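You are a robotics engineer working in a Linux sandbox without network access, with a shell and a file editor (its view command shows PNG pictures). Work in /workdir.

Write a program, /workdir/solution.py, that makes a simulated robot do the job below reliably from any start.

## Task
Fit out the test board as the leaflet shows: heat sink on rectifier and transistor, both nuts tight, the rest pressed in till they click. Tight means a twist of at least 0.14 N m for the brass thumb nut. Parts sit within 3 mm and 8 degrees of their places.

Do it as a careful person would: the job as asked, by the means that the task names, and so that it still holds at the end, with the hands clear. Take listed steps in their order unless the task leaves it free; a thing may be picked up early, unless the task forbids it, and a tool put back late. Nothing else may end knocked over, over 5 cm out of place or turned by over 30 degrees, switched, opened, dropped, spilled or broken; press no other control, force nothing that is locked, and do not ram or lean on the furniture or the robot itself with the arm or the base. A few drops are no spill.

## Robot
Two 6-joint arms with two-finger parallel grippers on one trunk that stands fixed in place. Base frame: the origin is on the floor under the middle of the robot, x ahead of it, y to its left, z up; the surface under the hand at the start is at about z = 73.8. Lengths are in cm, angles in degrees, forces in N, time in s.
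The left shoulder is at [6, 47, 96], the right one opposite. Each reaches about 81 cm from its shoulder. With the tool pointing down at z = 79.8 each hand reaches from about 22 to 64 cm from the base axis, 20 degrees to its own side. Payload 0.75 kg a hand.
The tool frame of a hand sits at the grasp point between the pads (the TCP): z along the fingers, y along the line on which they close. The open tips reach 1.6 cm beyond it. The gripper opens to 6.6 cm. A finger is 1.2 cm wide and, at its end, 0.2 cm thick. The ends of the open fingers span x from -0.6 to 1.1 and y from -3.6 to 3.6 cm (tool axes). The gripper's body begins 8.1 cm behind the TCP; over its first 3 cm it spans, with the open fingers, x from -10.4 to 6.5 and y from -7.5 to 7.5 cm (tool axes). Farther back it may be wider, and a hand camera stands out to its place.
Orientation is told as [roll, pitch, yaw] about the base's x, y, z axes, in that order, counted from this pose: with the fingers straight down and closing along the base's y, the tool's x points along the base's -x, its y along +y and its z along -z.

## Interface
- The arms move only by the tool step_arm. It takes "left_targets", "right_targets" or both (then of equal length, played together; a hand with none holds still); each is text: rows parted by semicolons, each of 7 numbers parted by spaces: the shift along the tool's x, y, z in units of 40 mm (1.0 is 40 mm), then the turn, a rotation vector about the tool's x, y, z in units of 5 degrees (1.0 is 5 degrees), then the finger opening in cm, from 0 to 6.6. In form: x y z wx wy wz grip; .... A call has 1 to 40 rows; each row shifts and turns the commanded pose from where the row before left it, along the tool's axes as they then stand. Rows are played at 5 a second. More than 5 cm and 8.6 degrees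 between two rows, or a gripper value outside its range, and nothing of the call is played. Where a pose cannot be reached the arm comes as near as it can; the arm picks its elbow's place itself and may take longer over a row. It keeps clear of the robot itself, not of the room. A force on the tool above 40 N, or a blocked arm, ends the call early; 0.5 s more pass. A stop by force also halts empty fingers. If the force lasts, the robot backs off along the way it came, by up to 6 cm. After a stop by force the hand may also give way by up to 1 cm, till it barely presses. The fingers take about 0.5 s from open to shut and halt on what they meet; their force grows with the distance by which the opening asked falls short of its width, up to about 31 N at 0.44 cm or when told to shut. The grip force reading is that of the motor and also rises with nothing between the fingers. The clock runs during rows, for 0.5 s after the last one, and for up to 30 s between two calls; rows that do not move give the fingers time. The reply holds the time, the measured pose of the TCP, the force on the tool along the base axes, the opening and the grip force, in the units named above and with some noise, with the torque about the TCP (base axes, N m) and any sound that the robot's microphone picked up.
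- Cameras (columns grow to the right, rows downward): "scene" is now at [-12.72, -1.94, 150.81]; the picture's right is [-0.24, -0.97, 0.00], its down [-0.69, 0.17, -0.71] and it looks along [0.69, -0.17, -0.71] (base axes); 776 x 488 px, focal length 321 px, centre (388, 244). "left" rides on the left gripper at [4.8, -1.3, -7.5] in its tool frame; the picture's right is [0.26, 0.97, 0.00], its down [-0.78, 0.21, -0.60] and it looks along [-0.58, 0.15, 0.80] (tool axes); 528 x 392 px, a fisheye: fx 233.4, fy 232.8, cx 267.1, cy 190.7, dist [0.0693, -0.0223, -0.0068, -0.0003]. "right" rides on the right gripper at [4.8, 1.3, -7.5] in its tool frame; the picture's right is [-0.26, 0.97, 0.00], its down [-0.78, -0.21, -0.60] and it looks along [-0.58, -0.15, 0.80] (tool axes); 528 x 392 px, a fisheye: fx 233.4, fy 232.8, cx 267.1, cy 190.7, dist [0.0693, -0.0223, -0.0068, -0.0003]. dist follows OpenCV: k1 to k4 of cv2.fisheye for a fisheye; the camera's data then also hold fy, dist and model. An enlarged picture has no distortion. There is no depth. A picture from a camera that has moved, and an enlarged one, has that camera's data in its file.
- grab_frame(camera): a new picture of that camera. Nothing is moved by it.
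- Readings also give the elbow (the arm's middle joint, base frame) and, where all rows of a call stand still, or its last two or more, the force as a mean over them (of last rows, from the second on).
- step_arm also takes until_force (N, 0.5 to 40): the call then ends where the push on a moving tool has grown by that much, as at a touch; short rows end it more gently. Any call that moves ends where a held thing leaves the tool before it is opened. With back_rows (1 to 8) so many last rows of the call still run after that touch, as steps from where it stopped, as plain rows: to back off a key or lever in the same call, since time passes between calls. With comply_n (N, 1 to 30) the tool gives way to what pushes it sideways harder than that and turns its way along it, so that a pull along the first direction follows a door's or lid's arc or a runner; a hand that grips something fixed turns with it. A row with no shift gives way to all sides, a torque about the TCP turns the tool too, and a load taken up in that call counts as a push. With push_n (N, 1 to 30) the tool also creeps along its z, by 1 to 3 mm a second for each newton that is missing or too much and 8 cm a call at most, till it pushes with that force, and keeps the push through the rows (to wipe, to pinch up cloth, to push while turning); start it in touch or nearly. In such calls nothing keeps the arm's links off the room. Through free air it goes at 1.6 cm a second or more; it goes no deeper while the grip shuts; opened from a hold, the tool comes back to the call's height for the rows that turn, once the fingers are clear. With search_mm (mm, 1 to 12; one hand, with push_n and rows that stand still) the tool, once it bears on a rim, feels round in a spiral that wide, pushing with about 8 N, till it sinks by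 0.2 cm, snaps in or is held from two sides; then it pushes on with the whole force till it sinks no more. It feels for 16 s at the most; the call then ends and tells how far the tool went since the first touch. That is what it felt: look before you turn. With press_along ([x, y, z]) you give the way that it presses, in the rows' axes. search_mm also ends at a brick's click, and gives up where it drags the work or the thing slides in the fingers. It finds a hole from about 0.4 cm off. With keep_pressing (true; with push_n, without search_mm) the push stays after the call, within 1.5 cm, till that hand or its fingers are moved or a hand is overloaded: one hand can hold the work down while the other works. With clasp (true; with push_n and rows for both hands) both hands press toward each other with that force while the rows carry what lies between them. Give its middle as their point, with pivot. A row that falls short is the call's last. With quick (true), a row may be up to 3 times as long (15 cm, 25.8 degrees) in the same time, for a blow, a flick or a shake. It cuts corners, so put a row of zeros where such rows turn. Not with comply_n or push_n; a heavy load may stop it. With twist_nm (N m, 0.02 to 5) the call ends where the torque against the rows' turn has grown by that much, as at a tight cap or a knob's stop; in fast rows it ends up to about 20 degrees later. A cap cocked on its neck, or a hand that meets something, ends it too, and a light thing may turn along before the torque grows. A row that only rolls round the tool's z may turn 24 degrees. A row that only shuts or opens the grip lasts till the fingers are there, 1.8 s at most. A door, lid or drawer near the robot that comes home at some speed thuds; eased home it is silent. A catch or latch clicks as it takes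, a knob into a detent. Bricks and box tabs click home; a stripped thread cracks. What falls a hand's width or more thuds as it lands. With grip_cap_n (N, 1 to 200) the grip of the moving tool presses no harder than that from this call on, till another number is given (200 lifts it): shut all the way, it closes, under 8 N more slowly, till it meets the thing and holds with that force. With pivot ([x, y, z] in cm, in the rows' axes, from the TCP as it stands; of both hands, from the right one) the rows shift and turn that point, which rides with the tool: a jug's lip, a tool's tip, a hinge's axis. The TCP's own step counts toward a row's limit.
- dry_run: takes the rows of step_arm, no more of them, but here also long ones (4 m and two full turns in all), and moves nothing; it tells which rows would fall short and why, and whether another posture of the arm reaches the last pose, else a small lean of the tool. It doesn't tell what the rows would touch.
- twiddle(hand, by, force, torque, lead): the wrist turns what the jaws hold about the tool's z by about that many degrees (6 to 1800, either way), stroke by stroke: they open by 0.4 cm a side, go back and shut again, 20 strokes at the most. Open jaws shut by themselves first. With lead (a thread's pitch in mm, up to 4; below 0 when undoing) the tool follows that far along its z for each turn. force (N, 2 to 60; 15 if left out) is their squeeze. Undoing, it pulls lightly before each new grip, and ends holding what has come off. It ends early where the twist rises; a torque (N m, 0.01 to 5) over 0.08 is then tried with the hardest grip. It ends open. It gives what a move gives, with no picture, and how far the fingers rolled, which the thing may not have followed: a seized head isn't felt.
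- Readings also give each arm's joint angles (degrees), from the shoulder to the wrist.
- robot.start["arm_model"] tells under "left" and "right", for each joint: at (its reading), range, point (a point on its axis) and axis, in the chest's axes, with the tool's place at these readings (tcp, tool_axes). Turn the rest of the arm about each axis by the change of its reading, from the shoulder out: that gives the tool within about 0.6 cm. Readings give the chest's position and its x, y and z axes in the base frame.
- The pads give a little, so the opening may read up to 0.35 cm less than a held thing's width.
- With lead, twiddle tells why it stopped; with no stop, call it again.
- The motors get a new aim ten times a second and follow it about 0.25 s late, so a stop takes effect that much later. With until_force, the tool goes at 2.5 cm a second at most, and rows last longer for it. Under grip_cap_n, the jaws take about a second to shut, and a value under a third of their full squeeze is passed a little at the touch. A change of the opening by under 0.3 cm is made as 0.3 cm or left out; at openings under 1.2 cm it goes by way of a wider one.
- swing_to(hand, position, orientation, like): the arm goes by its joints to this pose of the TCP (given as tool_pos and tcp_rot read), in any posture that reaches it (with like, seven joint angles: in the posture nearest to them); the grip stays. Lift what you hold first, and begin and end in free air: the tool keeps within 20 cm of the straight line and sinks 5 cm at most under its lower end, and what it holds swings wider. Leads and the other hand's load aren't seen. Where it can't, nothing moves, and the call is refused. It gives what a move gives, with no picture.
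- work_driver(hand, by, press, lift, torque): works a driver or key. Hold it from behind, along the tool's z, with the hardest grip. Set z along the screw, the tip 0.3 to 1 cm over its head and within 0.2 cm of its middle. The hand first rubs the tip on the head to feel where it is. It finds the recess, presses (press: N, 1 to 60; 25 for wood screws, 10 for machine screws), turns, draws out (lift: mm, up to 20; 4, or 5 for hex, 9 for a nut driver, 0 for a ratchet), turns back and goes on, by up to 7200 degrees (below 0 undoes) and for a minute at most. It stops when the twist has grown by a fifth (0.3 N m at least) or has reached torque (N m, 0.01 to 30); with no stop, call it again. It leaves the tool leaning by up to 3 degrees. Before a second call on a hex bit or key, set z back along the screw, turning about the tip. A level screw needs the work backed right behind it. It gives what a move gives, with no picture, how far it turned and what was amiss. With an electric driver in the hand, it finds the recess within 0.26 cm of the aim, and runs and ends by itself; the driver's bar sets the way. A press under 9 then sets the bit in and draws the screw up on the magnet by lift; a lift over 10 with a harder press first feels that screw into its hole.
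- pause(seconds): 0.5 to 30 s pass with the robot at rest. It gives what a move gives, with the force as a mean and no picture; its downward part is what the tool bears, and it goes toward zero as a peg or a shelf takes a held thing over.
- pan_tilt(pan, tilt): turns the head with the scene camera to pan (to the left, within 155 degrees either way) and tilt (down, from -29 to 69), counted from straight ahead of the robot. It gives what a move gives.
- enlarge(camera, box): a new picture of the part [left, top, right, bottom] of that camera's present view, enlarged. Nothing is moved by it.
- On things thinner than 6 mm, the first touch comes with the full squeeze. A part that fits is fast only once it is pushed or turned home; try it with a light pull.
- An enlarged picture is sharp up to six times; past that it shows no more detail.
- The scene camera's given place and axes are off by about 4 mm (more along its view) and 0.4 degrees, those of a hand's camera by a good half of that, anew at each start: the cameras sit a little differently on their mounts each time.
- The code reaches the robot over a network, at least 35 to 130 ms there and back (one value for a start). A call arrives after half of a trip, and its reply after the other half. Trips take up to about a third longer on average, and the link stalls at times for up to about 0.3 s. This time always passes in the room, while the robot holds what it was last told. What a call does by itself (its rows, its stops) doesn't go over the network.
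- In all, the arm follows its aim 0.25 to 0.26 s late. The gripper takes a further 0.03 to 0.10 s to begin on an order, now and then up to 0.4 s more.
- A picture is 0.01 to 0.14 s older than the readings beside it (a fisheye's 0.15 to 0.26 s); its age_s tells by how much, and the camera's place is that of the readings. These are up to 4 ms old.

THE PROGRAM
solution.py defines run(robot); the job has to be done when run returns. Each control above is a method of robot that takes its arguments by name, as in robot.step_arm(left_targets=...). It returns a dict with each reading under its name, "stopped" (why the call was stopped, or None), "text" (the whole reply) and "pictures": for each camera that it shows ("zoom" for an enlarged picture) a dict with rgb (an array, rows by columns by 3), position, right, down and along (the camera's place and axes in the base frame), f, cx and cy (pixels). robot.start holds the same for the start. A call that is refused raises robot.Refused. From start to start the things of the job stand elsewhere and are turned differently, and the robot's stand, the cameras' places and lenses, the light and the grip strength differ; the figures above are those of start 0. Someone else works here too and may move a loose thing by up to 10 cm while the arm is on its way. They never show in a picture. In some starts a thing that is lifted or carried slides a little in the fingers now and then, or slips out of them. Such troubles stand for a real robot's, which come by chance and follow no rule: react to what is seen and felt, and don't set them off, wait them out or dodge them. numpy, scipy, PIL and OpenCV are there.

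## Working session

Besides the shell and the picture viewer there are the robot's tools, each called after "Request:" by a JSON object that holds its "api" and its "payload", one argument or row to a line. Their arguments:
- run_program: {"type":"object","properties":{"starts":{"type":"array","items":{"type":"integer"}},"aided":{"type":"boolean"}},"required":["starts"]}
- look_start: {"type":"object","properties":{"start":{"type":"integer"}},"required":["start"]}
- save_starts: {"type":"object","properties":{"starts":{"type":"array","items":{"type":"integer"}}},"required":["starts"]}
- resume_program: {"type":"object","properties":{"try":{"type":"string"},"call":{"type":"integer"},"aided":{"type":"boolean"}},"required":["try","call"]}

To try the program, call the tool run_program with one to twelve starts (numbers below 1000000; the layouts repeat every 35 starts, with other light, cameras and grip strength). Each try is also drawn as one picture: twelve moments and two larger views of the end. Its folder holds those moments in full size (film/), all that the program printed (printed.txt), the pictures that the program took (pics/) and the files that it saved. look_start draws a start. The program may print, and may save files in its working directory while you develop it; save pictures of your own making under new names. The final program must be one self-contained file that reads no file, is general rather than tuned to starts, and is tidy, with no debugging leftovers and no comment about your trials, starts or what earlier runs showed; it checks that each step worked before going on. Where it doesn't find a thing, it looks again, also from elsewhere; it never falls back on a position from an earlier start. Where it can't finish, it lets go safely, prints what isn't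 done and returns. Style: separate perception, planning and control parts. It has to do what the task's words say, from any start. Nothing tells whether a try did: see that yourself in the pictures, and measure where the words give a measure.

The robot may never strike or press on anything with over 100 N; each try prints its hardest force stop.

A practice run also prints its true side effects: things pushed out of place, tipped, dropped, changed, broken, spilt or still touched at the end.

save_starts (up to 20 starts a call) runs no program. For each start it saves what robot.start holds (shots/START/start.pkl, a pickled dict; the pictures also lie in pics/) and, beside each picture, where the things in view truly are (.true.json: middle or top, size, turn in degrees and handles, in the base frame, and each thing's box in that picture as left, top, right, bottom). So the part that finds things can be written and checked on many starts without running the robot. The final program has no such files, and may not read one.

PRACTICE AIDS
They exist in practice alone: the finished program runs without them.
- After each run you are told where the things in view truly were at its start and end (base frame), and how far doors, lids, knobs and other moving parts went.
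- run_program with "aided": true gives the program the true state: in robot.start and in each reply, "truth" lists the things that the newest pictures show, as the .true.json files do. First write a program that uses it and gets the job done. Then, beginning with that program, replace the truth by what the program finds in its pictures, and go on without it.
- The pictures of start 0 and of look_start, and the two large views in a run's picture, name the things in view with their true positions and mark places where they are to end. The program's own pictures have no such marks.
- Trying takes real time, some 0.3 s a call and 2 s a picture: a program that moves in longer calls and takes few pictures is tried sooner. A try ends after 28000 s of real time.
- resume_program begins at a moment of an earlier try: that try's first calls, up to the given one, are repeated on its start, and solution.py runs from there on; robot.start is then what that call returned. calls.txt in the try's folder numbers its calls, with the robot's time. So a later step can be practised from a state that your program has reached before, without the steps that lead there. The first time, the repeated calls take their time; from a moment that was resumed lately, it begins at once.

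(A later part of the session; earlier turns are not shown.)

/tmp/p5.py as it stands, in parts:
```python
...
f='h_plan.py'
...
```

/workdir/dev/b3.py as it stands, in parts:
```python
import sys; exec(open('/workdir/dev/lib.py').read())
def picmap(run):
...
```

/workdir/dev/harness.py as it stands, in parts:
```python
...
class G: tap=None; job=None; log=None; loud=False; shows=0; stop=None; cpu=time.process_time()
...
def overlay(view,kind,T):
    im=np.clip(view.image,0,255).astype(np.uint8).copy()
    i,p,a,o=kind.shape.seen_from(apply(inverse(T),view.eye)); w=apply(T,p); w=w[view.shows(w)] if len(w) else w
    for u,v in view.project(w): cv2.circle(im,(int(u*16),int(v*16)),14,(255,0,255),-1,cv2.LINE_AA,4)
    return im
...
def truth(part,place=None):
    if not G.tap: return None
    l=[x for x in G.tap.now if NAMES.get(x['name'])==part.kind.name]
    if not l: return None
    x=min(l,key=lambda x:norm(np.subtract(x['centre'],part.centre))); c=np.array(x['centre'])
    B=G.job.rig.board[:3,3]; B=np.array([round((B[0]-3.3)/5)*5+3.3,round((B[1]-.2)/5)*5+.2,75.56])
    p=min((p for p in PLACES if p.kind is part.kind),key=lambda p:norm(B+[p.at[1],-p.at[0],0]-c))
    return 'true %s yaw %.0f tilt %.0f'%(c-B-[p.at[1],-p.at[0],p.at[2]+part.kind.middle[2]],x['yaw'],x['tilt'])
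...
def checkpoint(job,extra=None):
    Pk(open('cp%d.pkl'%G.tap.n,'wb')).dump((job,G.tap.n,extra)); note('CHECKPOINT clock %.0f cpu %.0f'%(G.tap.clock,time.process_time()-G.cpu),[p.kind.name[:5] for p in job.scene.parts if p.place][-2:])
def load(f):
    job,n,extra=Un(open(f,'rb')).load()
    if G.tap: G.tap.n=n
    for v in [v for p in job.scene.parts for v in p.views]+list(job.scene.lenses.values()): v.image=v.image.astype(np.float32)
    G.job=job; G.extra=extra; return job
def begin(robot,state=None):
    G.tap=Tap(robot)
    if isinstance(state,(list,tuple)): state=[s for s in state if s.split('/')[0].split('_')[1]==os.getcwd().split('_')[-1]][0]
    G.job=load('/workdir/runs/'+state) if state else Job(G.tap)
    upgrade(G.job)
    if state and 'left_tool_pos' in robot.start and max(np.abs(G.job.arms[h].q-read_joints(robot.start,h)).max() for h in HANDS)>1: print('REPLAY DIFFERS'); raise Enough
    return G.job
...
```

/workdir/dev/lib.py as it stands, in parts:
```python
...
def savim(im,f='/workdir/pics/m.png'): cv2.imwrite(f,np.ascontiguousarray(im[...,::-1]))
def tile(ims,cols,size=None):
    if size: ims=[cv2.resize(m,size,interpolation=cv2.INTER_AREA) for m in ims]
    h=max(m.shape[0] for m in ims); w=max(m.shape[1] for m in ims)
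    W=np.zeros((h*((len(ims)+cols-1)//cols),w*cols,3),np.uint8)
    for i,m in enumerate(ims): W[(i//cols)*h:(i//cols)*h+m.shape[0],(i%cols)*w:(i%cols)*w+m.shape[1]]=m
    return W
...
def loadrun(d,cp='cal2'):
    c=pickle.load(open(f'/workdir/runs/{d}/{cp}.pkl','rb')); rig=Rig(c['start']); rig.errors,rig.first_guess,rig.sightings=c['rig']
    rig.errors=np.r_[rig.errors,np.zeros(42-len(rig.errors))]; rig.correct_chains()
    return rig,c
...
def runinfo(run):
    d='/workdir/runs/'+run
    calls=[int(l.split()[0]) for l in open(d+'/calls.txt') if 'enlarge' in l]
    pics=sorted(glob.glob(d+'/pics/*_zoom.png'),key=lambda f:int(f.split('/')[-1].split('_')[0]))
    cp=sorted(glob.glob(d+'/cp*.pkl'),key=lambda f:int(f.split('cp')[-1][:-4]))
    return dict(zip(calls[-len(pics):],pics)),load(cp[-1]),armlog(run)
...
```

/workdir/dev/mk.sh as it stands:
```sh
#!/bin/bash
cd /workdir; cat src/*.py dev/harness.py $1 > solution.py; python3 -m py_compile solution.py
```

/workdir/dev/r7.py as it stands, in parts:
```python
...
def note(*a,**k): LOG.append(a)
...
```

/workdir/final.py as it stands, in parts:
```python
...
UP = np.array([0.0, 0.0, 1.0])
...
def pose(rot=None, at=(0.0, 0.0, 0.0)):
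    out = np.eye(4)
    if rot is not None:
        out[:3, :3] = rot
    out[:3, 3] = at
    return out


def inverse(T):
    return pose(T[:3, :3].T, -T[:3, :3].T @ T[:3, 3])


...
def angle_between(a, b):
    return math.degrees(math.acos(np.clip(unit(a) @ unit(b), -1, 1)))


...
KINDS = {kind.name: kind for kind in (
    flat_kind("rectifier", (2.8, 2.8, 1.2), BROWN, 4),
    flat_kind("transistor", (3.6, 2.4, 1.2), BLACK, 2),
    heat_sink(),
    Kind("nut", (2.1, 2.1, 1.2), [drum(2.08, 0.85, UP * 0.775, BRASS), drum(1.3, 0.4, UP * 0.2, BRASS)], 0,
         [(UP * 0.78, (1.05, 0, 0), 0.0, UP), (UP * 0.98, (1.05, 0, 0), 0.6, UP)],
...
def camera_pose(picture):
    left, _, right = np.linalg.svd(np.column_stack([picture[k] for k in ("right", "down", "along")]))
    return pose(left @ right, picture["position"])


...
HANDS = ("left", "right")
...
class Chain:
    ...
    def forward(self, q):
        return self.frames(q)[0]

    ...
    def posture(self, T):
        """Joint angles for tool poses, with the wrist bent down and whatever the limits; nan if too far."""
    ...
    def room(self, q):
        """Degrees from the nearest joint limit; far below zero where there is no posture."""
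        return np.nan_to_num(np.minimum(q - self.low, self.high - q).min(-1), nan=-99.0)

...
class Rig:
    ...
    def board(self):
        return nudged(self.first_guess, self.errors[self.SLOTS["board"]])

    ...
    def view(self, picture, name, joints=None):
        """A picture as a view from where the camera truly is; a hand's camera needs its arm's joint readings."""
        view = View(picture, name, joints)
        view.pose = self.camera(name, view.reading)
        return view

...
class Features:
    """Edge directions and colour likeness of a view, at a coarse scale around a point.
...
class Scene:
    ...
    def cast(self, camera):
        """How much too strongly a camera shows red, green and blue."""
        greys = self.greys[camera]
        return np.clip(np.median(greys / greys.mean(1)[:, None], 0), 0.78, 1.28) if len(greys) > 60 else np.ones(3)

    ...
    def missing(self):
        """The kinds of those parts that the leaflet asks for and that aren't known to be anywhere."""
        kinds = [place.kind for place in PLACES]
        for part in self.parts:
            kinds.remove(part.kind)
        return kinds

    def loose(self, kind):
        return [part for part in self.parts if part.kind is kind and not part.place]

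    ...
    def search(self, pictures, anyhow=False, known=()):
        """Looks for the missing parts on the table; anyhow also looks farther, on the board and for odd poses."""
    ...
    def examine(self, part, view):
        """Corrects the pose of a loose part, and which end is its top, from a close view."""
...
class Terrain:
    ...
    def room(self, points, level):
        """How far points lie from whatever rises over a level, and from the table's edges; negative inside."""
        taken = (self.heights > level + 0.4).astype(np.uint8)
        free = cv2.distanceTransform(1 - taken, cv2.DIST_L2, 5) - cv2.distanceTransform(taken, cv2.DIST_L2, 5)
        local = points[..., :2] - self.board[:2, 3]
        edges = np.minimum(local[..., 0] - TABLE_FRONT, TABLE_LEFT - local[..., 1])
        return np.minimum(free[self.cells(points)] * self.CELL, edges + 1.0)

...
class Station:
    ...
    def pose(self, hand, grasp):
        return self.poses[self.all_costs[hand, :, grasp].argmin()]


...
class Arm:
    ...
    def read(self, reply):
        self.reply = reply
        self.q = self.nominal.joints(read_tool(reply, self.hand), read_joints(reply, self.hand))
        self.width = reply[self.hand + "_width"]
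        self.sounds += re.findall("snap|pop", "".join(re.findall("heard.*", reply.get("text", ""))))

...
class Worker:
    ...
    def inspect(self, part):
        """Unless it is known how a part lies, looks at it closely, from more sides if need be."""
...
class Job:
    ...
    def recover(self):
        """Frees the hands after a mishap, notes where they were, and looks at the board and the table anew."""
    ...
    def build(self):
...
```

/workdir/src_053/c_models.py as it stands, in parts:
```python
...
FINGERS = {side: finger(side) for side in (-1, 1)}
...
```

View /workdir/pics/m.png

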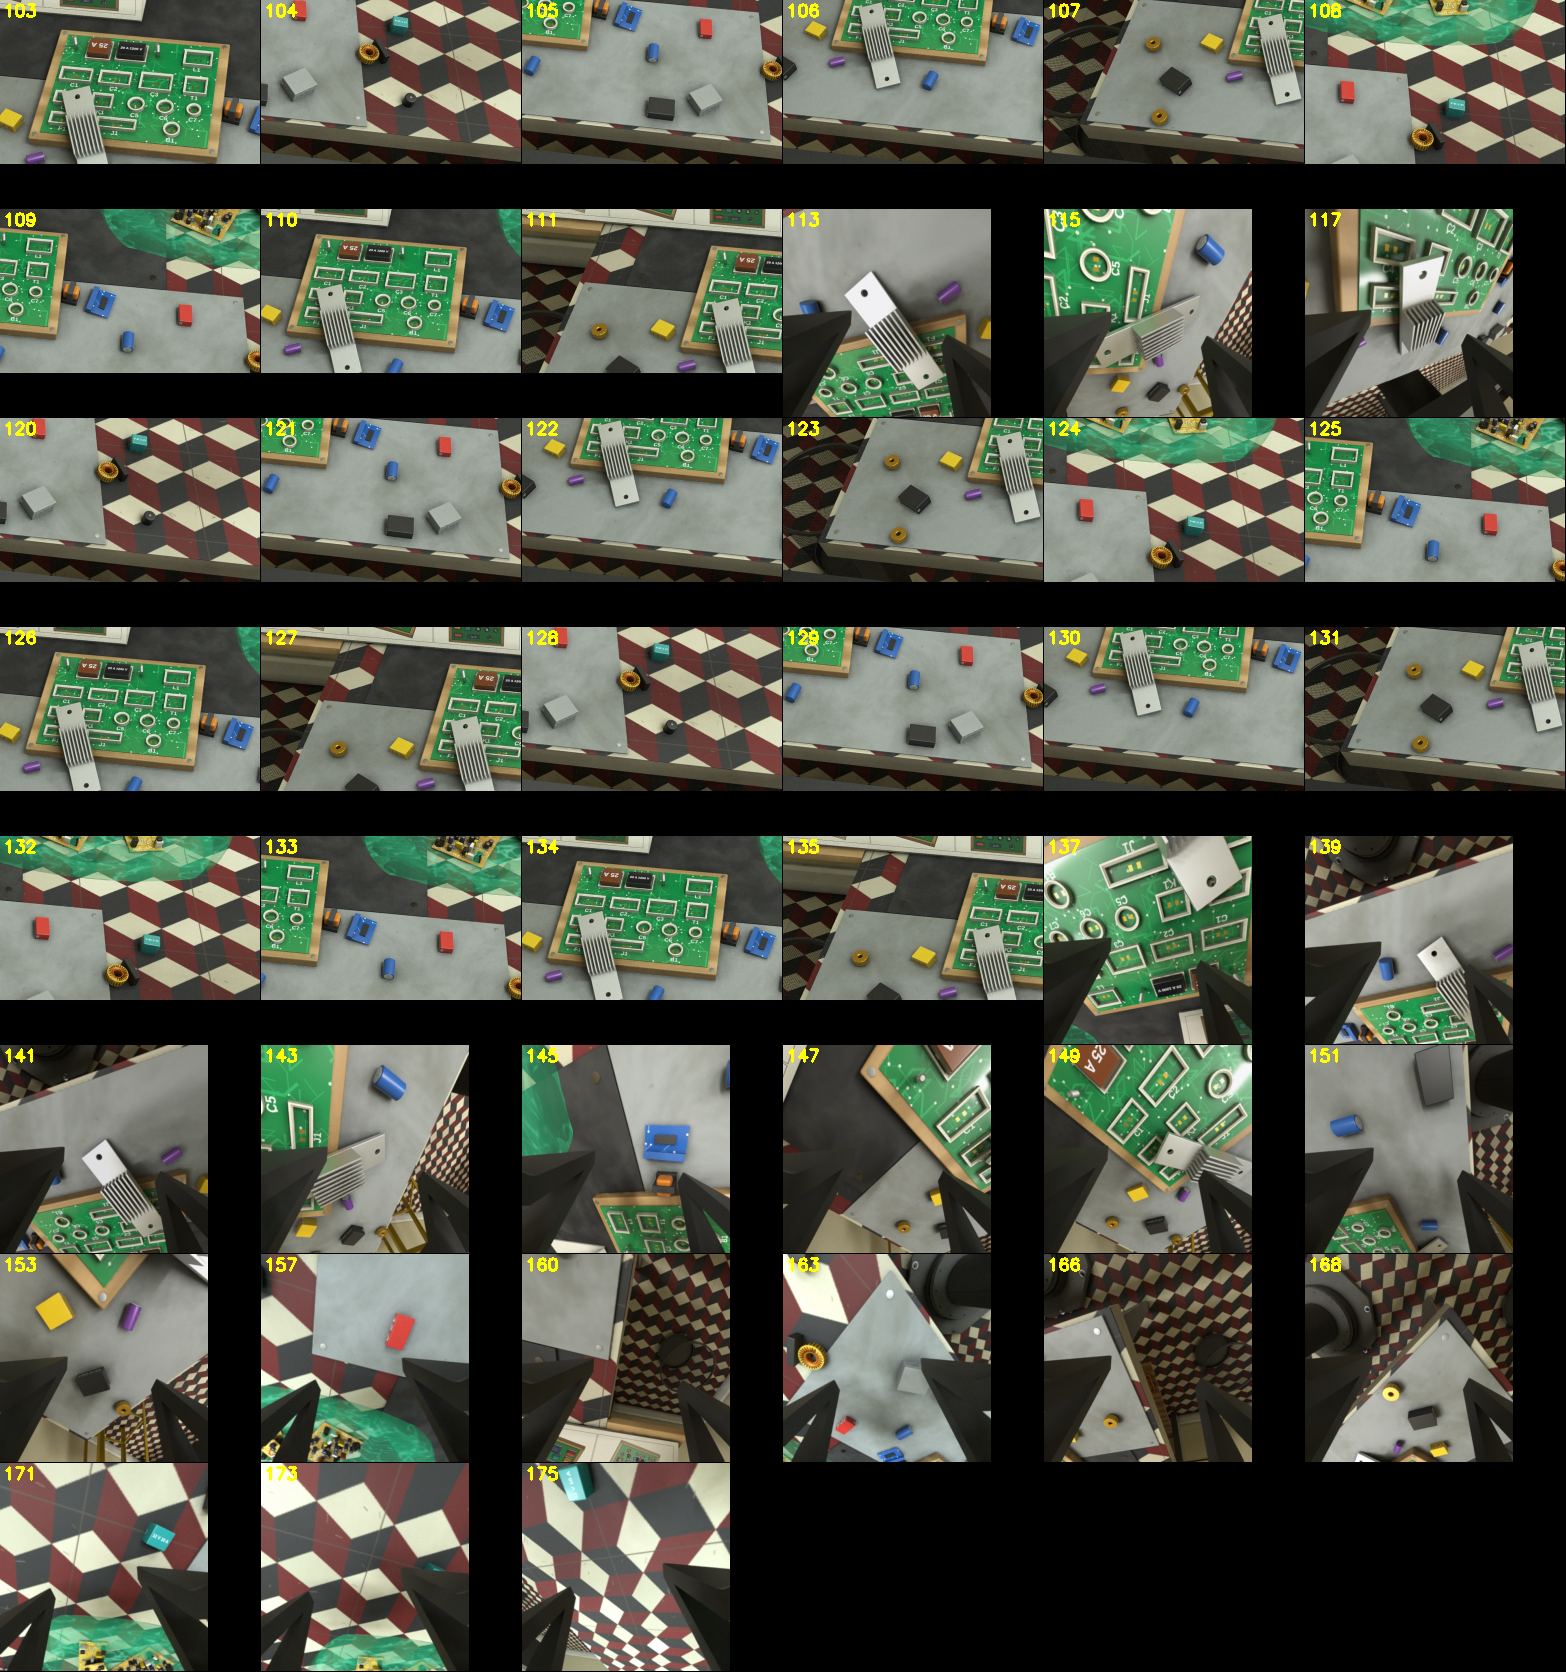

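```bash
cd /workdir && awk '{printf "%s", substr($4,1,2)=="st"?"s":(substr($4,1,2)=="sw"?"W":".")} NR%200==0{print " " $1}' runs/054_start1311/calls.txt; echo; cat > dev/x8.py <<'EOF'
def start_no(): return int(os.getcwd().split('start')[-1])
def run(robot):
    G.views=[]; G.max_mishaps=0
    try:
        job=begin(robot); job.build()
    except Enough as e: print('end',e)
    try:
        job.recover(); checkpoint(job)
        for p in job.scene.loose(KINDS['heat sink']): note('HS',truth(p),p.centre); job.worker.inspect(p); note('HS',truth(p),p.centre)
    except Mishap as e: print(e)
    checkpoint(job)
EOF
bash dev/mk.sh dev/x8.py
```

```text
WW....s.s.s.s.s.s.s.ss.s.s.s.s.s........s.s.ssss.s..ssssss.sW.s.s.sssss.s..ssssss.ssW.s.s.s.ssssssssWs.........s.s.s.ss................s.s.s.s.s.s.s.s.s.sWs.ss.ss.ss.s.ss.s.s.s.sW.........s.s.s.ss.... 200
............s.s.s.s.s.s.sWs.ss.ss.ss.s.ss.s.s.s.s.........s.s................s.s.s.s.s.s.s.s.sWs.sWs.s.ss.ss.s.ss.s.s.........s.s................s.s.s.s.s.s.s.s.sWs.ss.s.ss.ss.s.s.ss.s.s.s.s.sW....... 400
..................s.s.s.s.s.s.sWs.ss.ss.s.s.sss.s.ss.s.s.sW.........s.s.s........s.s.sW........s.s.s.s.s.s.s.s.ss.ss.sWs.ss.s.ss.s.s.s.s.ssW.........s.s.s.ss................s.s.s.s.s.s.s.sWs.ss.s.ss.s 600
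s.s.s.sss.s.s.s.s.........s.s.sW........s.s.s.s.s........s.s.s.s.s.s.s.s.sWs.sWs.s.ss.ss.s.s.ss.s.s.s.........s.s.s........s.s.s.sssWs.........................s.s.s.s.s.s.s.ss.ss.s.sWs.ss.s.ss.s.s.s.s 800
W.........s.s.sssWs.........s.s................s.s.s.s.s.s.s.sWs.ss.s.ss.ss.s.ss.s.s.s.s.........s.s................s.s.s.s.s.s.s.s.sWs.sWs.ss.ss.s.ss.s.s.s.s.s.s.........s.s................s.s.s.s.s. 1000
s.s.s.sWs.sWs.ss.ss.s.s.ss.s.s
```

Request:
{"api": "run_program", "payload": {
  "starts": [1311],
  "aided": true
}}

```text
start 1311: the program ran to its end; ended at 1061 s after 436 calls; force stops 0; side effects: none; picture: runs/055_start1311/film.png
truly, at the start (base frame, cm): bridge rectifier middle [34.7, 1.3, 74.4], turned 116.0 degrees; power transistor middle [34.9, 40.1, 74.4], turned 58.0 degrees; long heat sink middle [30.8, 22.5, 75.0], turned 79.0 degrees; choke coil middle [38.7, -24.2, 74.5], turned -157.0 degrees; black box capacitor middle [30.1, -7.9, 74.6], turned 89.0 degrees; black box capacitor middle [34.8, 33.4, 74.6], turned 63.0 degrees; grey box capacitor middle [32.1, -13.9, 74.9], turned -57.0 degrees; small transformer middle [46.6, 1.8, 75.1], turned 170.0 degrees; yellow box capacitor middle [42.1, 30.0, 74.4], turned -111.0 degrees; plug-in relay middle [44.1, -28.6, 74.5], turned 84.0 degrees; blue can capacitor middle [35.0, 11.0, 74.6], turned 165.0 degrees; blue can capacitor middle [39.5, -6.6, 74.6], turned -2.0 degrees; purple can capacitor middle [36.7, 25.4, 74.4], turned 114.0 degrees; fuse carrier middle [45.1, -14.4, 74.4], turned 1.0 degrees; control card middle [46.1, -2.6, 74.2], turned -14.0 degrees; round buzzer middle [31.9, -28.8, 74.2], turned 37.0 degrees
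truly, at the end (base frame, cm): bridge rectifier middle [54.3, 20.6, 76.2], turned 90.0 degrees; power transistor middle [54.3, 16.2, 76.2], turned -90.0 degrees; long heat sink middle [54.3, 18.1, 78.0], turned -89.0 degrees; choke coil middle [38.9, -21.3, 74.7], turned -157.0 degrees; black box capacitor middle [30.1, -7.9, 74.6], turned 89.0 degrees; black box capacitor middle [34.8, 33.4, 74.6], turned 63.0 degrees; grey box capacitor middle [32.1, -13.9, 74.9], turned -57.0 degrees; small transformer middle [46.6, 1.8, 75.1], turned 170.0 degrees; yellow box capacitor middle [42.1, 30.0, 74.4], turned -111.0 degrees; plug-in relay middle [44.1, -28.6, 74.5], turned 84.0 degrees; blue can capacitor middle [35.0, 11.0, 74.6], turned 165.0 degrees; blue can capacitor middle [39.5, -6.6, 74.6], turned -2.0 degrees; purple can capacitor middle [36.7, 25.4, 74.4], turned 114.0 degrees; fuse carrier middle [45.1, -14.4, 74.4], turned 1.0 degrees; control card middle [46.1, -2.6, 74.2], turned -14.0 degrees; round buzzer middle [31.9, -28.8, 74.2], turned 37.0 degrees
Trouble: the right arm stopped: stopped in row 8 (right hand): the held thing left the tool; the commanded pose is now the measured one
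end
```

```bash
cd /workdir && cp final.py solution.py; sed -n 1,75p src/f_rig.py; sed -n '/^class View/,/^def /p' src/d_view.py | head -90; ls runs/055_start1311/*.pkl; sed -n '/^class Part/,/^def /p' src/c_models.py; sed -n '/^def resting_poses/,/^RESTS/p' src/c_models.py
```

```text
# =============================================================================================
# Perception: calibration of arms and cameras against the board
# =============================================================================================

def read_joints(reply, hand):
    return np.delete(np.array(reply[hand + "_joint angles"], float), 2)


def read_tool(reply, hand):
    return tool_pose(reply[hand + "_tool_pos"], reply[hand + "_tcp_rot"])


class Rig:
    """The board's pose and the errors of joint zeros and camera mounts that explain all views of it."""

    SLOTS = {"board": slice(0, 6), "scene": slice(6, 12), "left": slice(12, 18), "right": slice(18, 24)}
    ZEROS = {"left": slice(24, 30), "right": slice(30, 36)}
    BASES = {"left": slice(36, 39), "right": slice(39, 42)}
    SPREAD = np.r_[5, 5, 0.02, 0.02, 0.02, 5, [0.3] * 3, [0.3] * 3, [0.13, 0.13, 0.13, 0.2, 0.2, 0.2] * 2,
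                   [1.0, 0.6, 0.7, 3.0, 3.0, 3.0] * 2, [0.1] * 6]
    SLACK = np.array([0.04, 0.05, 0.06, 0.15, 0.15, 0.3])

    def __init__(self, start):
        chest = np.array(start["chest position"], float)
        self.nominal = {hand: Chain(start["arm_model"][hand], chest) for hand in HANDS}
        self.chains = {hand: Chain(start["arm_model"][hand], chest) for hand in HANDS}
        self.mounts = {hand: pose(read_tool(start, hand)[:3, :3].T @ camera_pose(start["pictures"][hand])[:3, :3],
                                  CAMERA_PLACES[hand]) for hand in HANDS}
        self.errors = np.zeros(len(self.SPREAD))
        self.first_guess = None
        self.sightings = []

    @property
    def board(self):
        return nudged(self.first_guess, self.errors[self.SLOTS["board"]])

    def mount(self, hand):
        return nudged(self.mounts[hand], self.errors[self.SLOTS[hand]])

    def camera(self, name, reading):
        """True pose of a camera."""
        if name == "scene":
            return reading @ nudged(np.eye(4), self.errors[self.SLOTS["scene"]])
        return self.chains[name].forward(reading) @ self.mount(name)

    def view(self, picture, name, joints=None):
        """A picture as a view from where the camera truly is; a hand's camera needs its arm's joint readings."""
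        view = View(picture, name, joints)
        view.pose = self.camera(name, view.reading)
        return view

    def add(self, view, fit):
        """Takes in a fit of the board to a view."""
        spread = np.linalg.inv(0.15 * fit.information + np.eye(6) * 1e-3)
        spread += np.diag([0.015, 0.015, 0.015, 0.06, 0.06, 0.04]) ** 2
        if view.camera != "scene":
            slack = self.chains[view.camera].jacobian(view.reading, fit.pose[:3, 3]) * self.SLACK
            spread += slack @ slack.T
        whiten = np.linalg.inv(np.linalg.cholesky(spread))
        self.sightings.append((view.camera, view.reading, inverse(view.pose) @ fit.pose, whiten))

    def misfit(self, sighting):
        """Whitened disagreement of a sighting with the estimate, and its change with each error."""
        name, reading, relative, whiten = sighting
        camera = self.camera(name, reading)
        seen = camera @ relative
        slope = np.zeros((6, len(self.SPREAD)))
        slope[:, self.SLOTS["board"]] = -np.eye(6)
        axes = reading[:3, :3] if name == "scene" else self.chains[name].forward(reading)[:3, :3]
        swing = np.radians(np.cross(axes.T, seen[:3, 3] - camera[:3, 3])).T
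        slope[:, self.SLOTS[name]] = np.block([[axes, swing], [np.zeros((3, 3)), axes]])
        if name != "scene":
            slope[:, self.ZEROS[name]] = self.chains[name].jacobian(reading, seen[:3, 3])
class View:
    """A picture with its lens and the camera's pose, and the bodies known to stand in its way.

    reading is what the robot told of that pose: joint angles for a hand, the pose itself for the head.
    """

    def __init__(self, picture, camera="scene", reading=None):
        self.image = cv2.GaussianBlur(picture["rgb"].astype(np.float32), (0, 0), 0.7)
        self.pose = camera_pose(picture)
        self.camera, self.reading = camera, self.pose if reading is None else reading
        self.focal = np.array([picture["f"], picture.get("fy", picture["f"])], float)
        self.centre = np.array([picture["cx"], picture["cy"]], float) - 0.5
        self.bend = np.array(picture["dist"], float) if picture.get("model") == "fisheye" else None
        self.size = np.array(self.image.shape[1::-1])
        self.blockers, self.cast = [], np.ones(3)

    def balanced(self, tones):
        """Tones without the camera's colour cast; what is clipped stays so."""
        return np.stack([np.interp(tones[..., i], (0, 200, 255), (0, min(200 / cast, 250), 255))
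                         for i, cast in enumerate(self.cast)], -1).astype(np.float32)

    @property
    def eye(self):
        return self.pose[:3, 3]

    def within(self, frame):
        """The same view, told in another frame."""
        other, back = copy.copy(self), inverse(frame)
        other.pose = back @ self.pose
        other.blockers = [(back @ T, solids, grow) for T, solids, grow in self.blockers]
        return other

    def behind(self, bodies, point, radius):
        """The same view with those of some more bodies in its way that may hide a ball around a point.

        Each body is given by its pose, its solids and a margin.
        """
        other, ray = copy.copy(self), unit(point - self.eye)
        other.blockers, distance = list(self.blockers), norm(point - self.eye)
        for T, solids, grow in bodies:
            offsets = apply(T, [solid.middle for solid in solids]) - self.eye
            along = np.clip(offsets @ ray, 0, distance)
            gaps = np.linalg.norm(offsets - along[:, None] * ray, axis=1) - radius * along / distance
            near = [solid for solid, gap in zip(solids, gaps) if gap < solid.reach + grow]
            other.blockers += [(T, near, grow)] if near else []
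        return other

    def project(self, points):
        local = (np.asarray(points, float) - self.eye) @ self.pose[:3, :3]
        if self.bend is None:
            return self.centre + self.focal * local[..., :2] / np.maximum(local[..., 2:], 1e-3)
        off = np.maximum(np.linalg.norm(local[..., :2], axis=-1, keepdims=True), 1e-9)
        angle = np.minimum(np.arctan2(off, local[..., 2:]), 1.45)
        angle = angle * np.polyval(np.r_[self.bend[::-1], 1.0], angle ** 2)
        return self.centre + self.focal * local[..., :2] / off * angle

    def shows(self, points, border=3):
        """Which points fall inside the picture with no known body in front."""
        points = np.atleast_2d(points)
        pixels = self.project(points)
        inside = ((pixels > border) & (pixels < self.size - 1 - border)).all(1)
        inside &= unit(points - self.eye) @ self.pose[:3, 2] > (0.2 if self.bend is None else 0.6)
        inside[inside] = self.unblocked(points[inside])
        return inside

    def unblocked(self, points):
        free = np.ones(len(points), bool)
        for T, solids, grow in self.blockers:
            back = inverse(T)
            local, eye = apply(back, points), apply(back, self.eye)
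            for solid in solids:
                free[free] = ~solid.hides(local[free], eye, -grow)
        return free


class EdgeSearch:
    """Colour steps found across the edges that a shape, at a given pose, would show in a view."""

    def __init__(self, view, shape, T, reach):
        index, points, across, outline = shape.seen_from(apply(inverse(T), view.eye))
        world = apply(T, points)
        keep = view.shows(world) if len(world) else np.zeros(0, bool)
        self.view, self.index, self.points, self.outline = view, index[keep], points[keep], outline[keep]
        world, across = world[keep], across[keep] @ T[:3, :3].T
        self.pixels = view.project(world)
        along = (view.project(world + 0.01 * shape.tangents[self.index] @ T[:3, :3].T) - self.pixels) / 0.01
        outward = (view.project(world + 0.01 * across) - self.pixels) / 0.01
        self.normals = unit(along)[:, ::-1] * [1, -1]
        self.scale = (self.normals * outward).sum(1)
        self.normals *= np.where(self.scale < 0, -1.0, 1.0)[:, None]
runs/055_start1311/arm.pkl
runs/055_start1311/cp113.pkl
runs/055_start1311/cp139.pkl
runs/055_start1311/cp163.pkl
runs/055_start1311/cp40.pkl
runs/055_start1311/cp411.pkl
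runs/055_start1311/cp422.pkl
runs/055_start1311/cp436.pkl
runs/055_start1311/cp62.pkl
runs/055_start1311/cp87.pkl
class Part:
    """A part and its pose when last seen, with the close views of it there and how sure it is which end is its top."""

    def __init__(self, kind, T, sureness=0.0):
        self.kind, self.pose, self.sureness = kind, T, sureness
        self.views, self.support, self.leaning = [], 0.0, False
        self.place = None

    @property
    def well_known(self):
        """Whether one view fitted very well or two agreed, and it is clear which end is its top."""
        return len(self.views) > (self.support < 0.85) and self.sureness >= 0.9

    def sits_at(self, T, highest):
        miss = difference(self.kind.nearest_like(self.pose, T), T)
        return norm(miss[:2]) < 0.3 and -0.3 < miss[2] < highest and norm(miss[3:]) < 6

    @property
    def centre(self):
        return apply(self.pose, self.kind.middle)

    @property
    def corners(self):
        return apply(self.pose, self.kind.corners)


def standing(kind, rot):
def resting_poses(kind):
    """The ways a part can rest steadily on a level top, lowest first."""
    hull = Solid(kind.corners)
    ways = {}
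    for down in (-UP, (0, 1, 0), (0, -1, 0), UP, (1, 0, 0), (-1, 0, 0)):
        towards = hull.planes[:, :3] @ down
        facing = hull.planes[towards > 0.9]
        normal = facing[np.argmax((facing[:, :3] @ kind.middle + facing[:, 3]) / (facing[:, :3] @ down)), :3]
        normal = np.array(down, float) if kind.folds == 0 else normal
        if any(angle_between(T[:3, :3] @ normal, other) < 10 for other in ways for T in kind.alike):
            continue
        ways[tuple(normal)] = standing(kind, Rotation.align_vectors([-UP], [normal])[0].as_matrix())
    return sorted((T for T in ways.values() if steady(kind, T)), key=lambda T: round(apply(T, kind.middle)[2], 1))


def ways_to_lie(kind):
    """Resting poses at all headings, without those that would look the same, and whether each is a usual one."""
    count = 12 * math.ceil(norm(kind.size[:2]) / 1.9)
    ways = {}
    for rest, heading in itertools.product(RESTS[kind], np.arange(count) * 360 / count):
        T = pose(turn("z", heading)) @ rest
        looks = [np.r_[corners.mean(0), np.cov(corners.T).ravel(), (corners[:, :2] ** 4).mean() * (kind.folds > 0)]
                 for corners in (apply(T, solid.corners) for solid in kind.solids)]
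        ways.setdefault(tuple(np.round(np.ravel(looks) + 1e-6, 3)), (T, usual(kind, rest)))
    return list(ways.values())


def laid_flat(kind, T):
    """A pose turned about the part's middle into the nearest way to rest on a level top."""
    T = kind.levelled(T)
    up = max(((rest @ alike)[2, :3] for rest in RESTS[kind] for alike in kind.alike), key=lambda up: up @ T[2, :3])
    rot = Rotation.align_vectors([UP], [T[:3, :3] @ up])[0].as_matrix() @ T[:3, :3]
    return pose(rot, apply(T, kind.middle) - rot @ kind.middle)


RESTS = {kind: resting_poses(kind) for kind in KINDS.values()}
```

```bash
cd /workdir && cat > dev/rp.py <<'EOF'
import sys; exec(open('/workdir/dev/lib.py').read()); os.chdir('/tmp')
def picmap(run):
    d='/workdir/runs/'+run
    calls=[int(l.split()[0]) for l in open(d+'/calls.txt') if 'enlarge' in l]
    pics=sorted(glob.glob(d+'/pics/*_zoom.png'),key=lambda f:int(f.split('/')[-1].split('_')[0]))
    return dict(zip(calls[-len(pics):],pics))
def replay_view(job,f,hand=None):
    p=json.load(open(f[:-4]+'.json')); p['rgb']=cv2.imread(f)[...,::-1]; rig=job.rig
    if p['position'][2]>140: v=rig.view(p,'scene'); v.cast=job.scene.cast('scene'); return v
    best=[]
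    for h in ([hand] if hand else HANDS):
        T=camera_pose(p)@inverse(rig.mounts[h]); q=rig.nominal[h].posture(T)
        if np.isfinite(q).all(): best.append((-min(rig.nominal[h].room(q),3)+abs(T[1,3]-(25 if h=='left' else -25))/50,h,q))
    _,h,q=min(best,key=lambda e:e[0]); v=rig.view(p,h,q); v.cast=job.scene.cast(h); T=rig.chains[h].forward(q); v.tool=T
    v.blockers=[(T@pose(None,[0,k*3.3,0]),FINGERS[k],.12) for k in (1,-1)]
    return v
EOF
cat > dev/b4.py <<'EOF'
exec(open('/workdir/dev/rp.py').read())
G.loud=True
job=load('/workdir/runs/055_start1311/cp87.pkl'); sc=job.scene; m=picmap('054_start1311')
print([(p.kind.name) for p in sc.parts if p.place])
sc.parts=[p for p in sc.parts if p.kind.name!='heat sink']
B=job.rig.board[:3,3]
pts=[B+(x,y,-1.0) for x in (-14.0,0.0) for y in (-42.0,-22.0,-2.0,18.0)]
pics=[Features(replay_view(job,m[104+i]),pt) for i,pt in enumerate(pts)]
t=time.time(); sc.search(pics); print('plain',sc.missing(),time.time()-t)
if sc.missing(): sc.search(pics,anyhow=True); print(time.time()-t)
part=sc.loose(KINDS['heat sink'])[0]; print(part.pose,part.centre)
ims=[overlay(pics[2].view,part.kind,part.pose)]
for n in (113,115,117):
    v=replay_view(job,m[n],'left')
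    try: sc.examine(part,v)
    except Mishap as e: print(e)
    print(part.centre,part.support,part.leaning,angle_between(part.pose[:3,2],UP)); ims.append(overlay(v,part.kind,part.pose))
savim(tile(ims,2))
EOF
OMP_NUM_THREADS=1 python dev/b4.py; grep -n "heat sink" src/c_models.py; sed -n '/^def heat_sink/,/^def /p' src/c_models.py
```

```text
['rectifier', 'transistor']
plain [<__main__.Kind object at 0x7f3796041d10>] 4.660931587219238
31.781710624694824
[[-0.93 -0.37  0.04 39.03]
 [-0.37  0.93 -0.04 19.27]
 [-0.02 -0.05 -1.00 76.16]
 [ 0.00  0.00  0.00  1.00]] [39.08 19.22 74.91]
0 examine heat sink merit 0.58 sup 0.87 sure 9.0 [0.82 0.12 0.05] back 0.00 
[39.90 19.34 74.96] 0.8741212659568689 True 158.78400063861403
0 examine heat sink merit 0.36 sup 0.57 sure 9.0 [-1.51  1.40  0.21] back 0.00 
[38.39 20.74 75.17] 0.7365843420890947 True 3.9734257926841074
0 examine heat sink merit 0.25 sup 0.52 sure 9.0 [ 0.90 -0.80  0.62] back 0.00 
[39.29 19.94 75.79] 0.5993672816294926 True 171.68966418537917
101:    return Kind("heat sink", (13.4, 3.6, 2.5), [plate, block((5.2, 3.6, 2.06), UP * 1.47, GREY)], 2,
166:    (3, "heat sink", (-3.0, 6.0, 1.2), LAID),
def heat_sink():
    plate = block((13.4, 3.6, 0.44), UP * 0.22, GREY)
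    fins = [block((5.2, 0.2, 2.06), (0, y, 1.47), GREY) for y in np.linspace(-1.7, 1.7, 8)]
    holes = hole_lines(0.68, (-5.6, 0, 0.44)) + hole_lines(0.68, (5.6, 0, 0.44))
    return Kind("heat sink", (13.4, 3.6, 2.5), [plate, block((5.2, 3.6, 2.06), UP * 1.47, GREY)], 2,
                box_grips(1.3, 5.2, 3.6), [plate] + fins, holes)


def box_grips(height, length, width, cost=0.0):
```

View /workdir/pics/m.png

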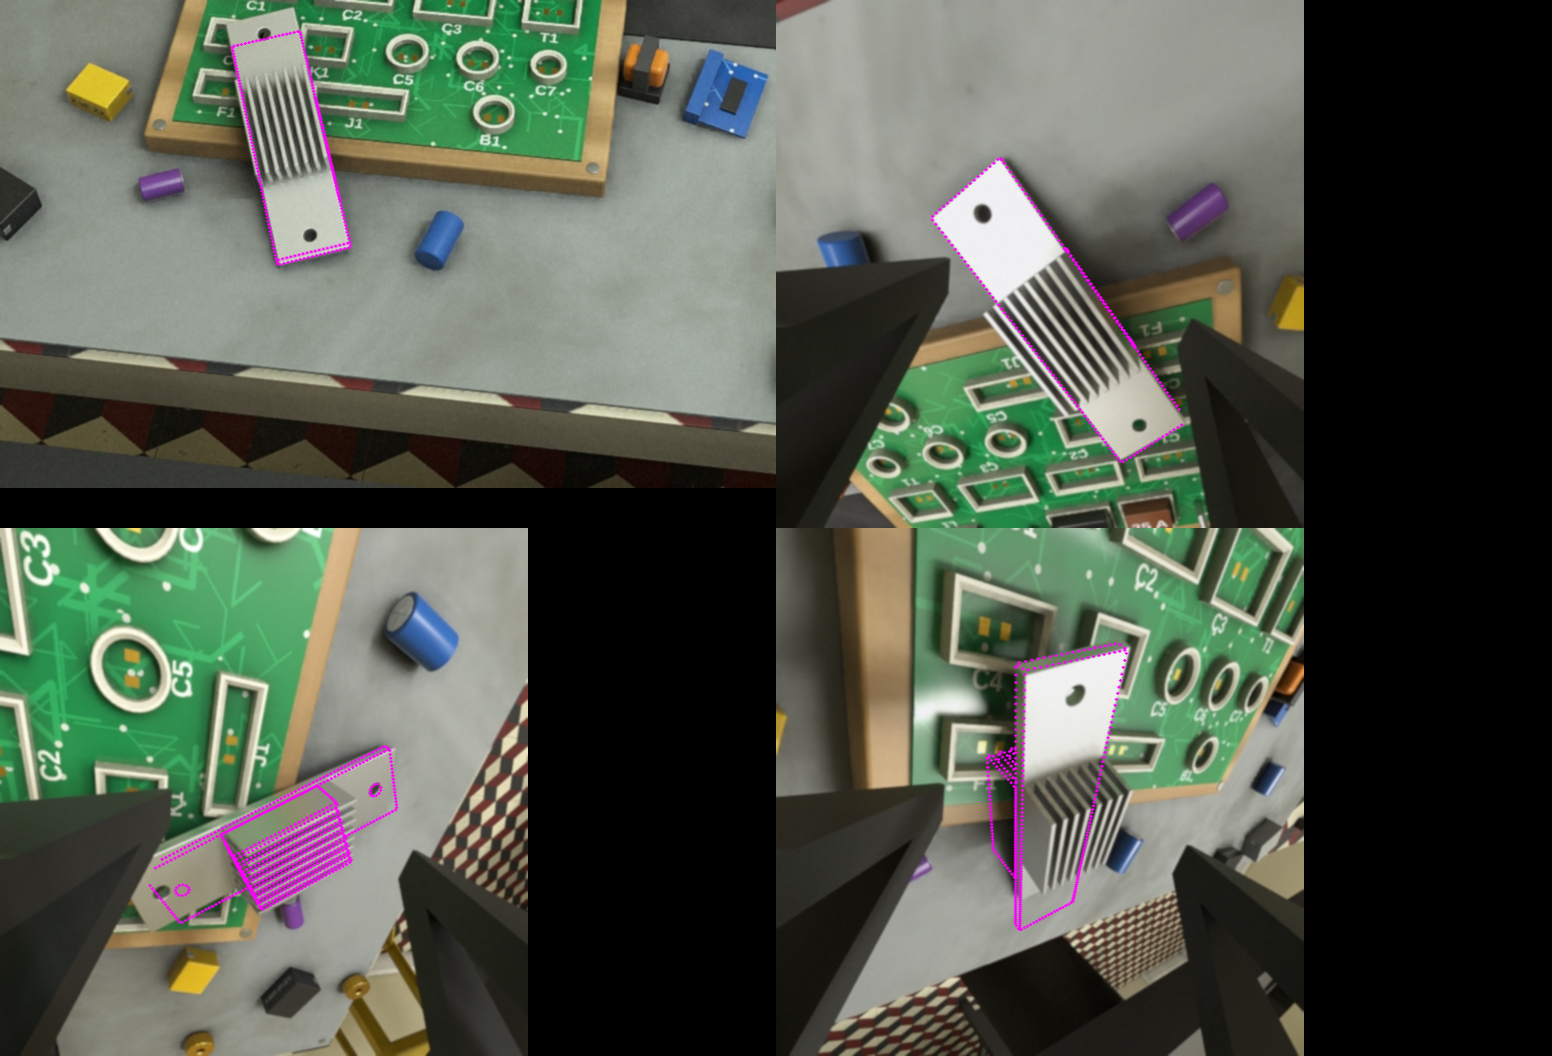

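```bash
cd /workdir && grep -l "drop" dev/x*.py dev/y*.py dev/z*.py | xargs wc -l; cat dev/x7.py | head -60; sed -n '/^def fit_shape/,/^def /p' src/d_view.py; sed -n '/^def turned/,/^def /p' src/a_geom.py; sed -n '/^def circle/,/^def /p' src/*.py; sed -n '/^class Kind/,/^def /p' src/c_models.py; cat dev/ed.py
```

```text
61 dev/x3.py
def run(robot):
    job=begin(robot); rng=np.random.default_rng(0)
    for hand,a in job.arms.items(): a.swing(a.chain.posture(Worker.PARKING[hand]))
    for hand,a in job.arms.items():
        sg=1 if hand=='left' else -1
        for at,lean,da,roll in (((42,14*sg,88),0,0,0),((52,4*sg,88),30,0,0),((58,-4*sg,88),45,20,180),((50,6*sg,88),45,-45,0),((44,0,88),35,50,180)):
            az=math.degrees(math.atan2(at[1]-47*sg,at[0]-6))
            T=pose(turn('z',az+da*sg)@turn('y',-lean)@TOOL_DOWN@turn('z',roll-30*(roll>0)),at); q=a.chain.solve(T,3)
            if q is None: print('no',at); continue
            G.tag='far'; a.follow(route(a.chain,a.q,q,Terrain(pose(None,(53,0,70)),[]),PALM_POINTS[:3]*0))
            a.bias[:]=0
            for i in range(8):
                G.tag='peck'; to=shifted(T,np.r_[rng.uniform(-.3,.3,2),0])
                a.bear_down(np.vstack([a.line(shifted(a.tool,UP*.4),shifted(to,UP*.4),shifted(to,UP*.4),step=.3),a.line(shifted(to,-UP*.3),step=.15,start=shifted(to,UP*.4))]),0.0)
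        G.tag='far'; a.follow(route(a.chain,a.q,a.chain.posture(Worker.PARKING[hand]),Terrain(pose(None,(53,0,70)),[]),PALM_POINTS[:3]*0))
def fit_shape(views, shape, T, spread, reaches=(0.3, 0.2, 0.12, 0.08, 0.05, 0.05), expected=None, pivot=None):
    """Moves a shape till its edges lie on colour steps.

    spread holds the six standard deviations (cm, degrees) by which the pose may differ from the
    expected one, turning about a pivot; reaches are the widths searched, round by round.
    """
    expected = T if expected is None else expected
    at_pivot = np.eye(6)
    if pivot is not None:
        at_pivot[:3, 3:] = np.radians(np.cross(np.eye(3), pivot - expected[:3, 3])).T
    prior = at_pivot.T @ np.diag(1.0 / np.asarray(spread, float) ** 2) @ at_pivot
    result = Fit(T, prior)
    for reach in reaches:
        found = []
        for view in views:
            search = EdgeSearch(view, shape, T, reach)
            offset, clear = search.nearest(reach)
            found.append((search, search.pixels + offset[:, None] * search.normals, clear))
        lengths = np.concatenate([search.lengths for search, _, _ in found])
        if lengths.sum() < 0.5:
            return Fit(T, prior)
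        for _ in range(3):
            information, pull, hits = np.zeros((6, 6)), np.zeros(6), []
            for search, targets, clear in found:
                world = apply(T, search.points)
                pixels = search.view.project(world)
                miss = ((targets - pixels) * search.normals).sum(1) / search.scale
                slope = np.column_stack([((search.view.project(world + 0.01 * axis) - pixels) * search.normals).sum(1)
                                         for axis in np.eye(3)]) / (0.01 * search.scale[:, None])
                rows = np.hstack([slope, np.radians(np.cross(world - T[:3, 3], slope))])
                noise = np.hypot(np.maximum(0.012, 0.35 / search.scale), search.blur)
                trust = clear * search.lengths / (1 + (miss / np.maximum(reach / 3, 1.5 * noise)) ** 2) ** 2
                information += rows.T @ (rows * (trust / noise ** 2)[:, None])
                pull += rows.T @ (trust / noise ** 2 * miss)
                hits.append(clear * (np.abs(miss) < np.maximum(0.045, 3 * noise)))
            T = nudged(T, np.linalg.solve(information + prior, pull + prior @ difference(expected, T)))
        crossing = lengths * np.concatenate([search.crosswise() for search, _, _ in found]) + 1e-9
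        result = Fit(T, prior, information, lengths.sum(), *(np.average(np.concatenate(hits), weights=weights)
                                                             for weights in (lengths, crossing)))
    return result

def turned(T, point, axis, angles):
    """Copies of a pose turned about a line through a point."""
    return [pose(None, point) @ pose(from_rotvec(axis * angle)) @ shifted(T, -point) for angle in angles]
def circle(diameter, count=32):
    angles = (np.arange(count) + 0.5) * 2 * np.pi / count
    return np.c_[np.cos(angles), np.sin(angles), np.zeros(count)] * diameter / 2


def drum(diameter, height, at=(0, 0, 0), colour=None, axis="z", radius=0.0):
class Kind:
    """A kind of part, with its origin in the middle of its foot, z up and x along its length.

    folds tells how many turns about z leave it the same (0: any). Each grip gives the point midway
    between two spots that can be pinched, the way from there to one of them, how much it is shunned and,
    unless the spots are flat, the direction in which they are straight. telltale is a shape that shows only
    if the part is the other way up.
    """

    def __init__(self, name, size, solids, folds, grips, drawn=None, lines=(), telltale=None):
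        self.name, self.size, self.solids, self.folds = name, np.array(size, float), solids, folds
        self.telltale = telltale
        self.shape = Shape(drawn or solids, lines, 0.2 if drawn else 0.12)
        self.coarse = Shape(drawn or solids, lines, 0.45 if drawn else 0.25)
        self.colour = max(solids, key=lambda solid: (solid.colour != BLACK, solid.hull.volume)).colour
        self.lid = name.endswith("can")
        self.with_lid = Shape(solids, ring_lines(0.8 * size[0], UP * size[2])) if self.lid else self.shape
        self.marked = len(solids) == 1
        self.bleed = {BLACK: 0.2, GREY: 0.0}.get(self.colour, 0.7)
        self.spots = [solid.middle + (solid.corners.max(0) - solid.middle) * SPOTS for solid in solids]
        self.corners = np.vstack([solid.corners for solid in solids])
        self.middle, self.span = UP * size[2] / 2, norm(size)
        self.grips = grips + [(self.middle, self.middle, 0.8)]
        count = folds or 24
        self.alike = np.array([pose(turn("z", 360 * i / count)) for i in range(count)])
        self.upended = pose(turn("x", 180), 2 * self.middle)

    def nearest_like(self, T, other):
        """Of the poses that look the same as T, the one turned most like another."""
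        relative = T[:3, :3].T @ other[:3, :3]
        angle = math.degrees(math.atan2(relative[1, 0] - relative[0, 1], relative[0, 0] + relative[1, 1]))
        step = 360 / self.folds if self.folds else 1e-3
        return T @ pose(turn("z", round(angle / step) * step))

    def levelled(self, T):
        """A round part's pose spun about its axis till its x is level."""
        return T if self.folds else T @ pose(turn("z", math.degrees(math.atan2(-T[2, 0], T[2, 1]))))

    def coloured_spots(self, eye):
        """Colour of each solid, with those spots inside it that no solid of another colour hides."""
        for solid, spots in zip(self.solids, self.spots):
            for other in self.solids:
                if other.colour != solid.colour:
                    spots = spots[~other.hides(spots, eye)]
            yield solid.colour, spots


def ring_lines(diameter, at):
def sub(f,a,b):
    f='/workdir/src/'+f if not f.startswith(('/','dev')) else f
    s=open(f).read(); assert s.count(a)==1,(f,a,s.count(a)); open(f,'w').write(s.replace(a,b))
def cut(f,a,b,new):
    f='/workdir/src/'+f if not f.startswith(('/','dev')) else f
    s=open(f).read(); assert s.count(a)==1,(f,a,s.count(a)); i=s.index(a); j=s.index(b,i+1) if b else len(s); open(f,'w').write(s[:i]+new+s[j:])
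```

```bash
cd /workdir && cat dev/x3.py; ls runs | grep -v "^05[34]" | sed 's/_start.*//' | uniq -c | tail -16 | tr '\n' ' '; du -sh runs; df -h /workdir | tail -1; ls runs/050_*/dump 2>/dev/null | grep -c exam; grep -l "dump" dev/*.py
```

```text
def feel_way_in(self, place, goal):
    hold, arm = self.hold, self.hold.arm
    seat = self.rig.board @ goal
    self.carry(seat, place.entry + 1.6)
    enough = min(0.33, 0.75 * place.entry); G.pecks=0
    for _ in range(2):
        arm.follow(arm.line(shifted(arm.tool, UP * 0.3), hold.tool_for(seat, place.entry + 0.6)))
        hold.follow()
        fit = self.scene.see_over_board(hold)
        frame = hold.part.pose @ inverse(fit.pose)
        seat = frame @ goal
        hunch = Hunch(frame[:3, :3] @ fit.covariance[:3, :3] @ frame[:3, :3].T, unit(hold.part.centre - apply(arm.tool, CAMERA_PLACES[arm.hand])))
        rim, drift = self.touch_rim(seat, place.entry)
        hunch.add_height(rim - place.entry + 0.04)
        for count in range(6):
            aim = hunch.best_aim(); G.pecks+=1
            above = shifted(seat, aim - drift)
            off = self.lower(above, rim + 0.4, rim - 0.12, self.TOUCH) + aim - drift
            note(" peck", aim[:2], "->", off[:2], "drop %.2f" % (rim - off[2]), truth(hold.part, place))
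            push = self.NUDGE if place.fixing == CLICKED else self.TOUCH
            v=G.var
            if v=='A' and 0.08 < rim - off[2] < enough or v!='A' and rim-off[2]<enough:
                if v=='A': arm.bear_down(arm.line(hold.tool_for(above, rim - 0.45), step=0.15), push)
                else:
                    r,dep,f={'B':(0.12,0.3,2.5),'C':(0.22,0.3,2.5),'D':(0.22,0.12,1.0)}[v]
                    mid=hold.tool_for(shifted(seat,(aim+off*(1,1,0))/2),rim-dep)
                    ring=[shifted(mid,r*min(1,(i+2)/10)*np.array([math.cos(i*math.pi/4),math.sin(i*math.pi/4),0])) for i in range(16)]
                    arm.bear_down(arm.chain.posture(np.array(ring+[mid])),push,kept=f)
                hold.follow()
                off = difference(hold.part.pose, seat)[:3]
                note("  on", v, off[:2], "drop %.2f" % (rim - off[2]), truth(hold.part, place))
                enough = max(0.2, enough - 0.04 * (count > 0))
            if rim - off[2] > enough:
                return shifted(seat, off * (1, 1, 0) + UP * (rim - place.entry))
            hunch.add_miss(off)
            rim = min(max(rim, off[2] - 0.1), place.entry + 0.3)
            drift += (off - aim) * (1, 1, 0) / (count + 3) * (v=='A')
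    raise Mishap(f"the {hold.part.kind.name} didn't go into its place")
Worker.feel_way_in=feel_way_in
_lay=Worker.lay
def lay(self,place,goal):
    out=[]
    for v in 'ABCD'*3:
        G.var=v
        try:
            seat=self.feel_way_in(place,goal); z=self.sink(seat,self.TOUCH); r='%s%d%s'%(v,G.pecks,'!'*int(z>0.22))
        except Slip: raise
        except Mishap as e:
            r=v+'X'
            if 'slipped' in str(e) or 'turned' in str(e) or 'stopped' in str(e): print(place.kind.name,*out); raise
        note('TRIAL',place.kind.name,r,truth(self.hold.part)); out.append(r); self.hold.arm.rise(place.entry+1.0)
    print(place.kind.name,*sorted(out)); G.var='C'; G.done=getattr(G,'done',set())|{place}
    _lay(self,place,goal)
Worker.lay=lambda s,p,g:(_lay if p in getattr(G,'done',()) else lay)(s,p,g)
def run(robot):
    G.max_mishaps=3; G.var='A'; G.stop=lambda job:sum(bool(p.place) for p in job.scene.parts)>=3
    try:
        job=begin(robot); job.build()
    except Enough as e: pass
    except Exception as e:
        import traceback; print(traceback.format_exc()[-400:])
      3 038       4 039       6 040       3 041      10 042      12 043      12 044      12 045       1 046      12 047       4 048       4 049      12 050       1 051       1 052       1 055 23G	runs
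/dev/vda        252G   24G   58G  30% /
603
dev/base0.py
dev/devarm.py
dev/dims.py
dev/e10.py
dev/f1.py
dev/harness.py
dev/n1.py
dev/n11.py
dev/n3.py
dev/n8.py
dev/n9.py
dev/q3.py
dev/q4.py
dev/q5.py
dev/r1.py
dev/r5.py
dev/recal.py
dev/t3.py
dev/t4.py
dev/t5.py
dev/t8.py
dev/t9.py
dev/u1.py
dev/w1.py
dev/w2.py
dev/w3.py
dev/y2.py
dev/y4.py
dev/y6.py
```

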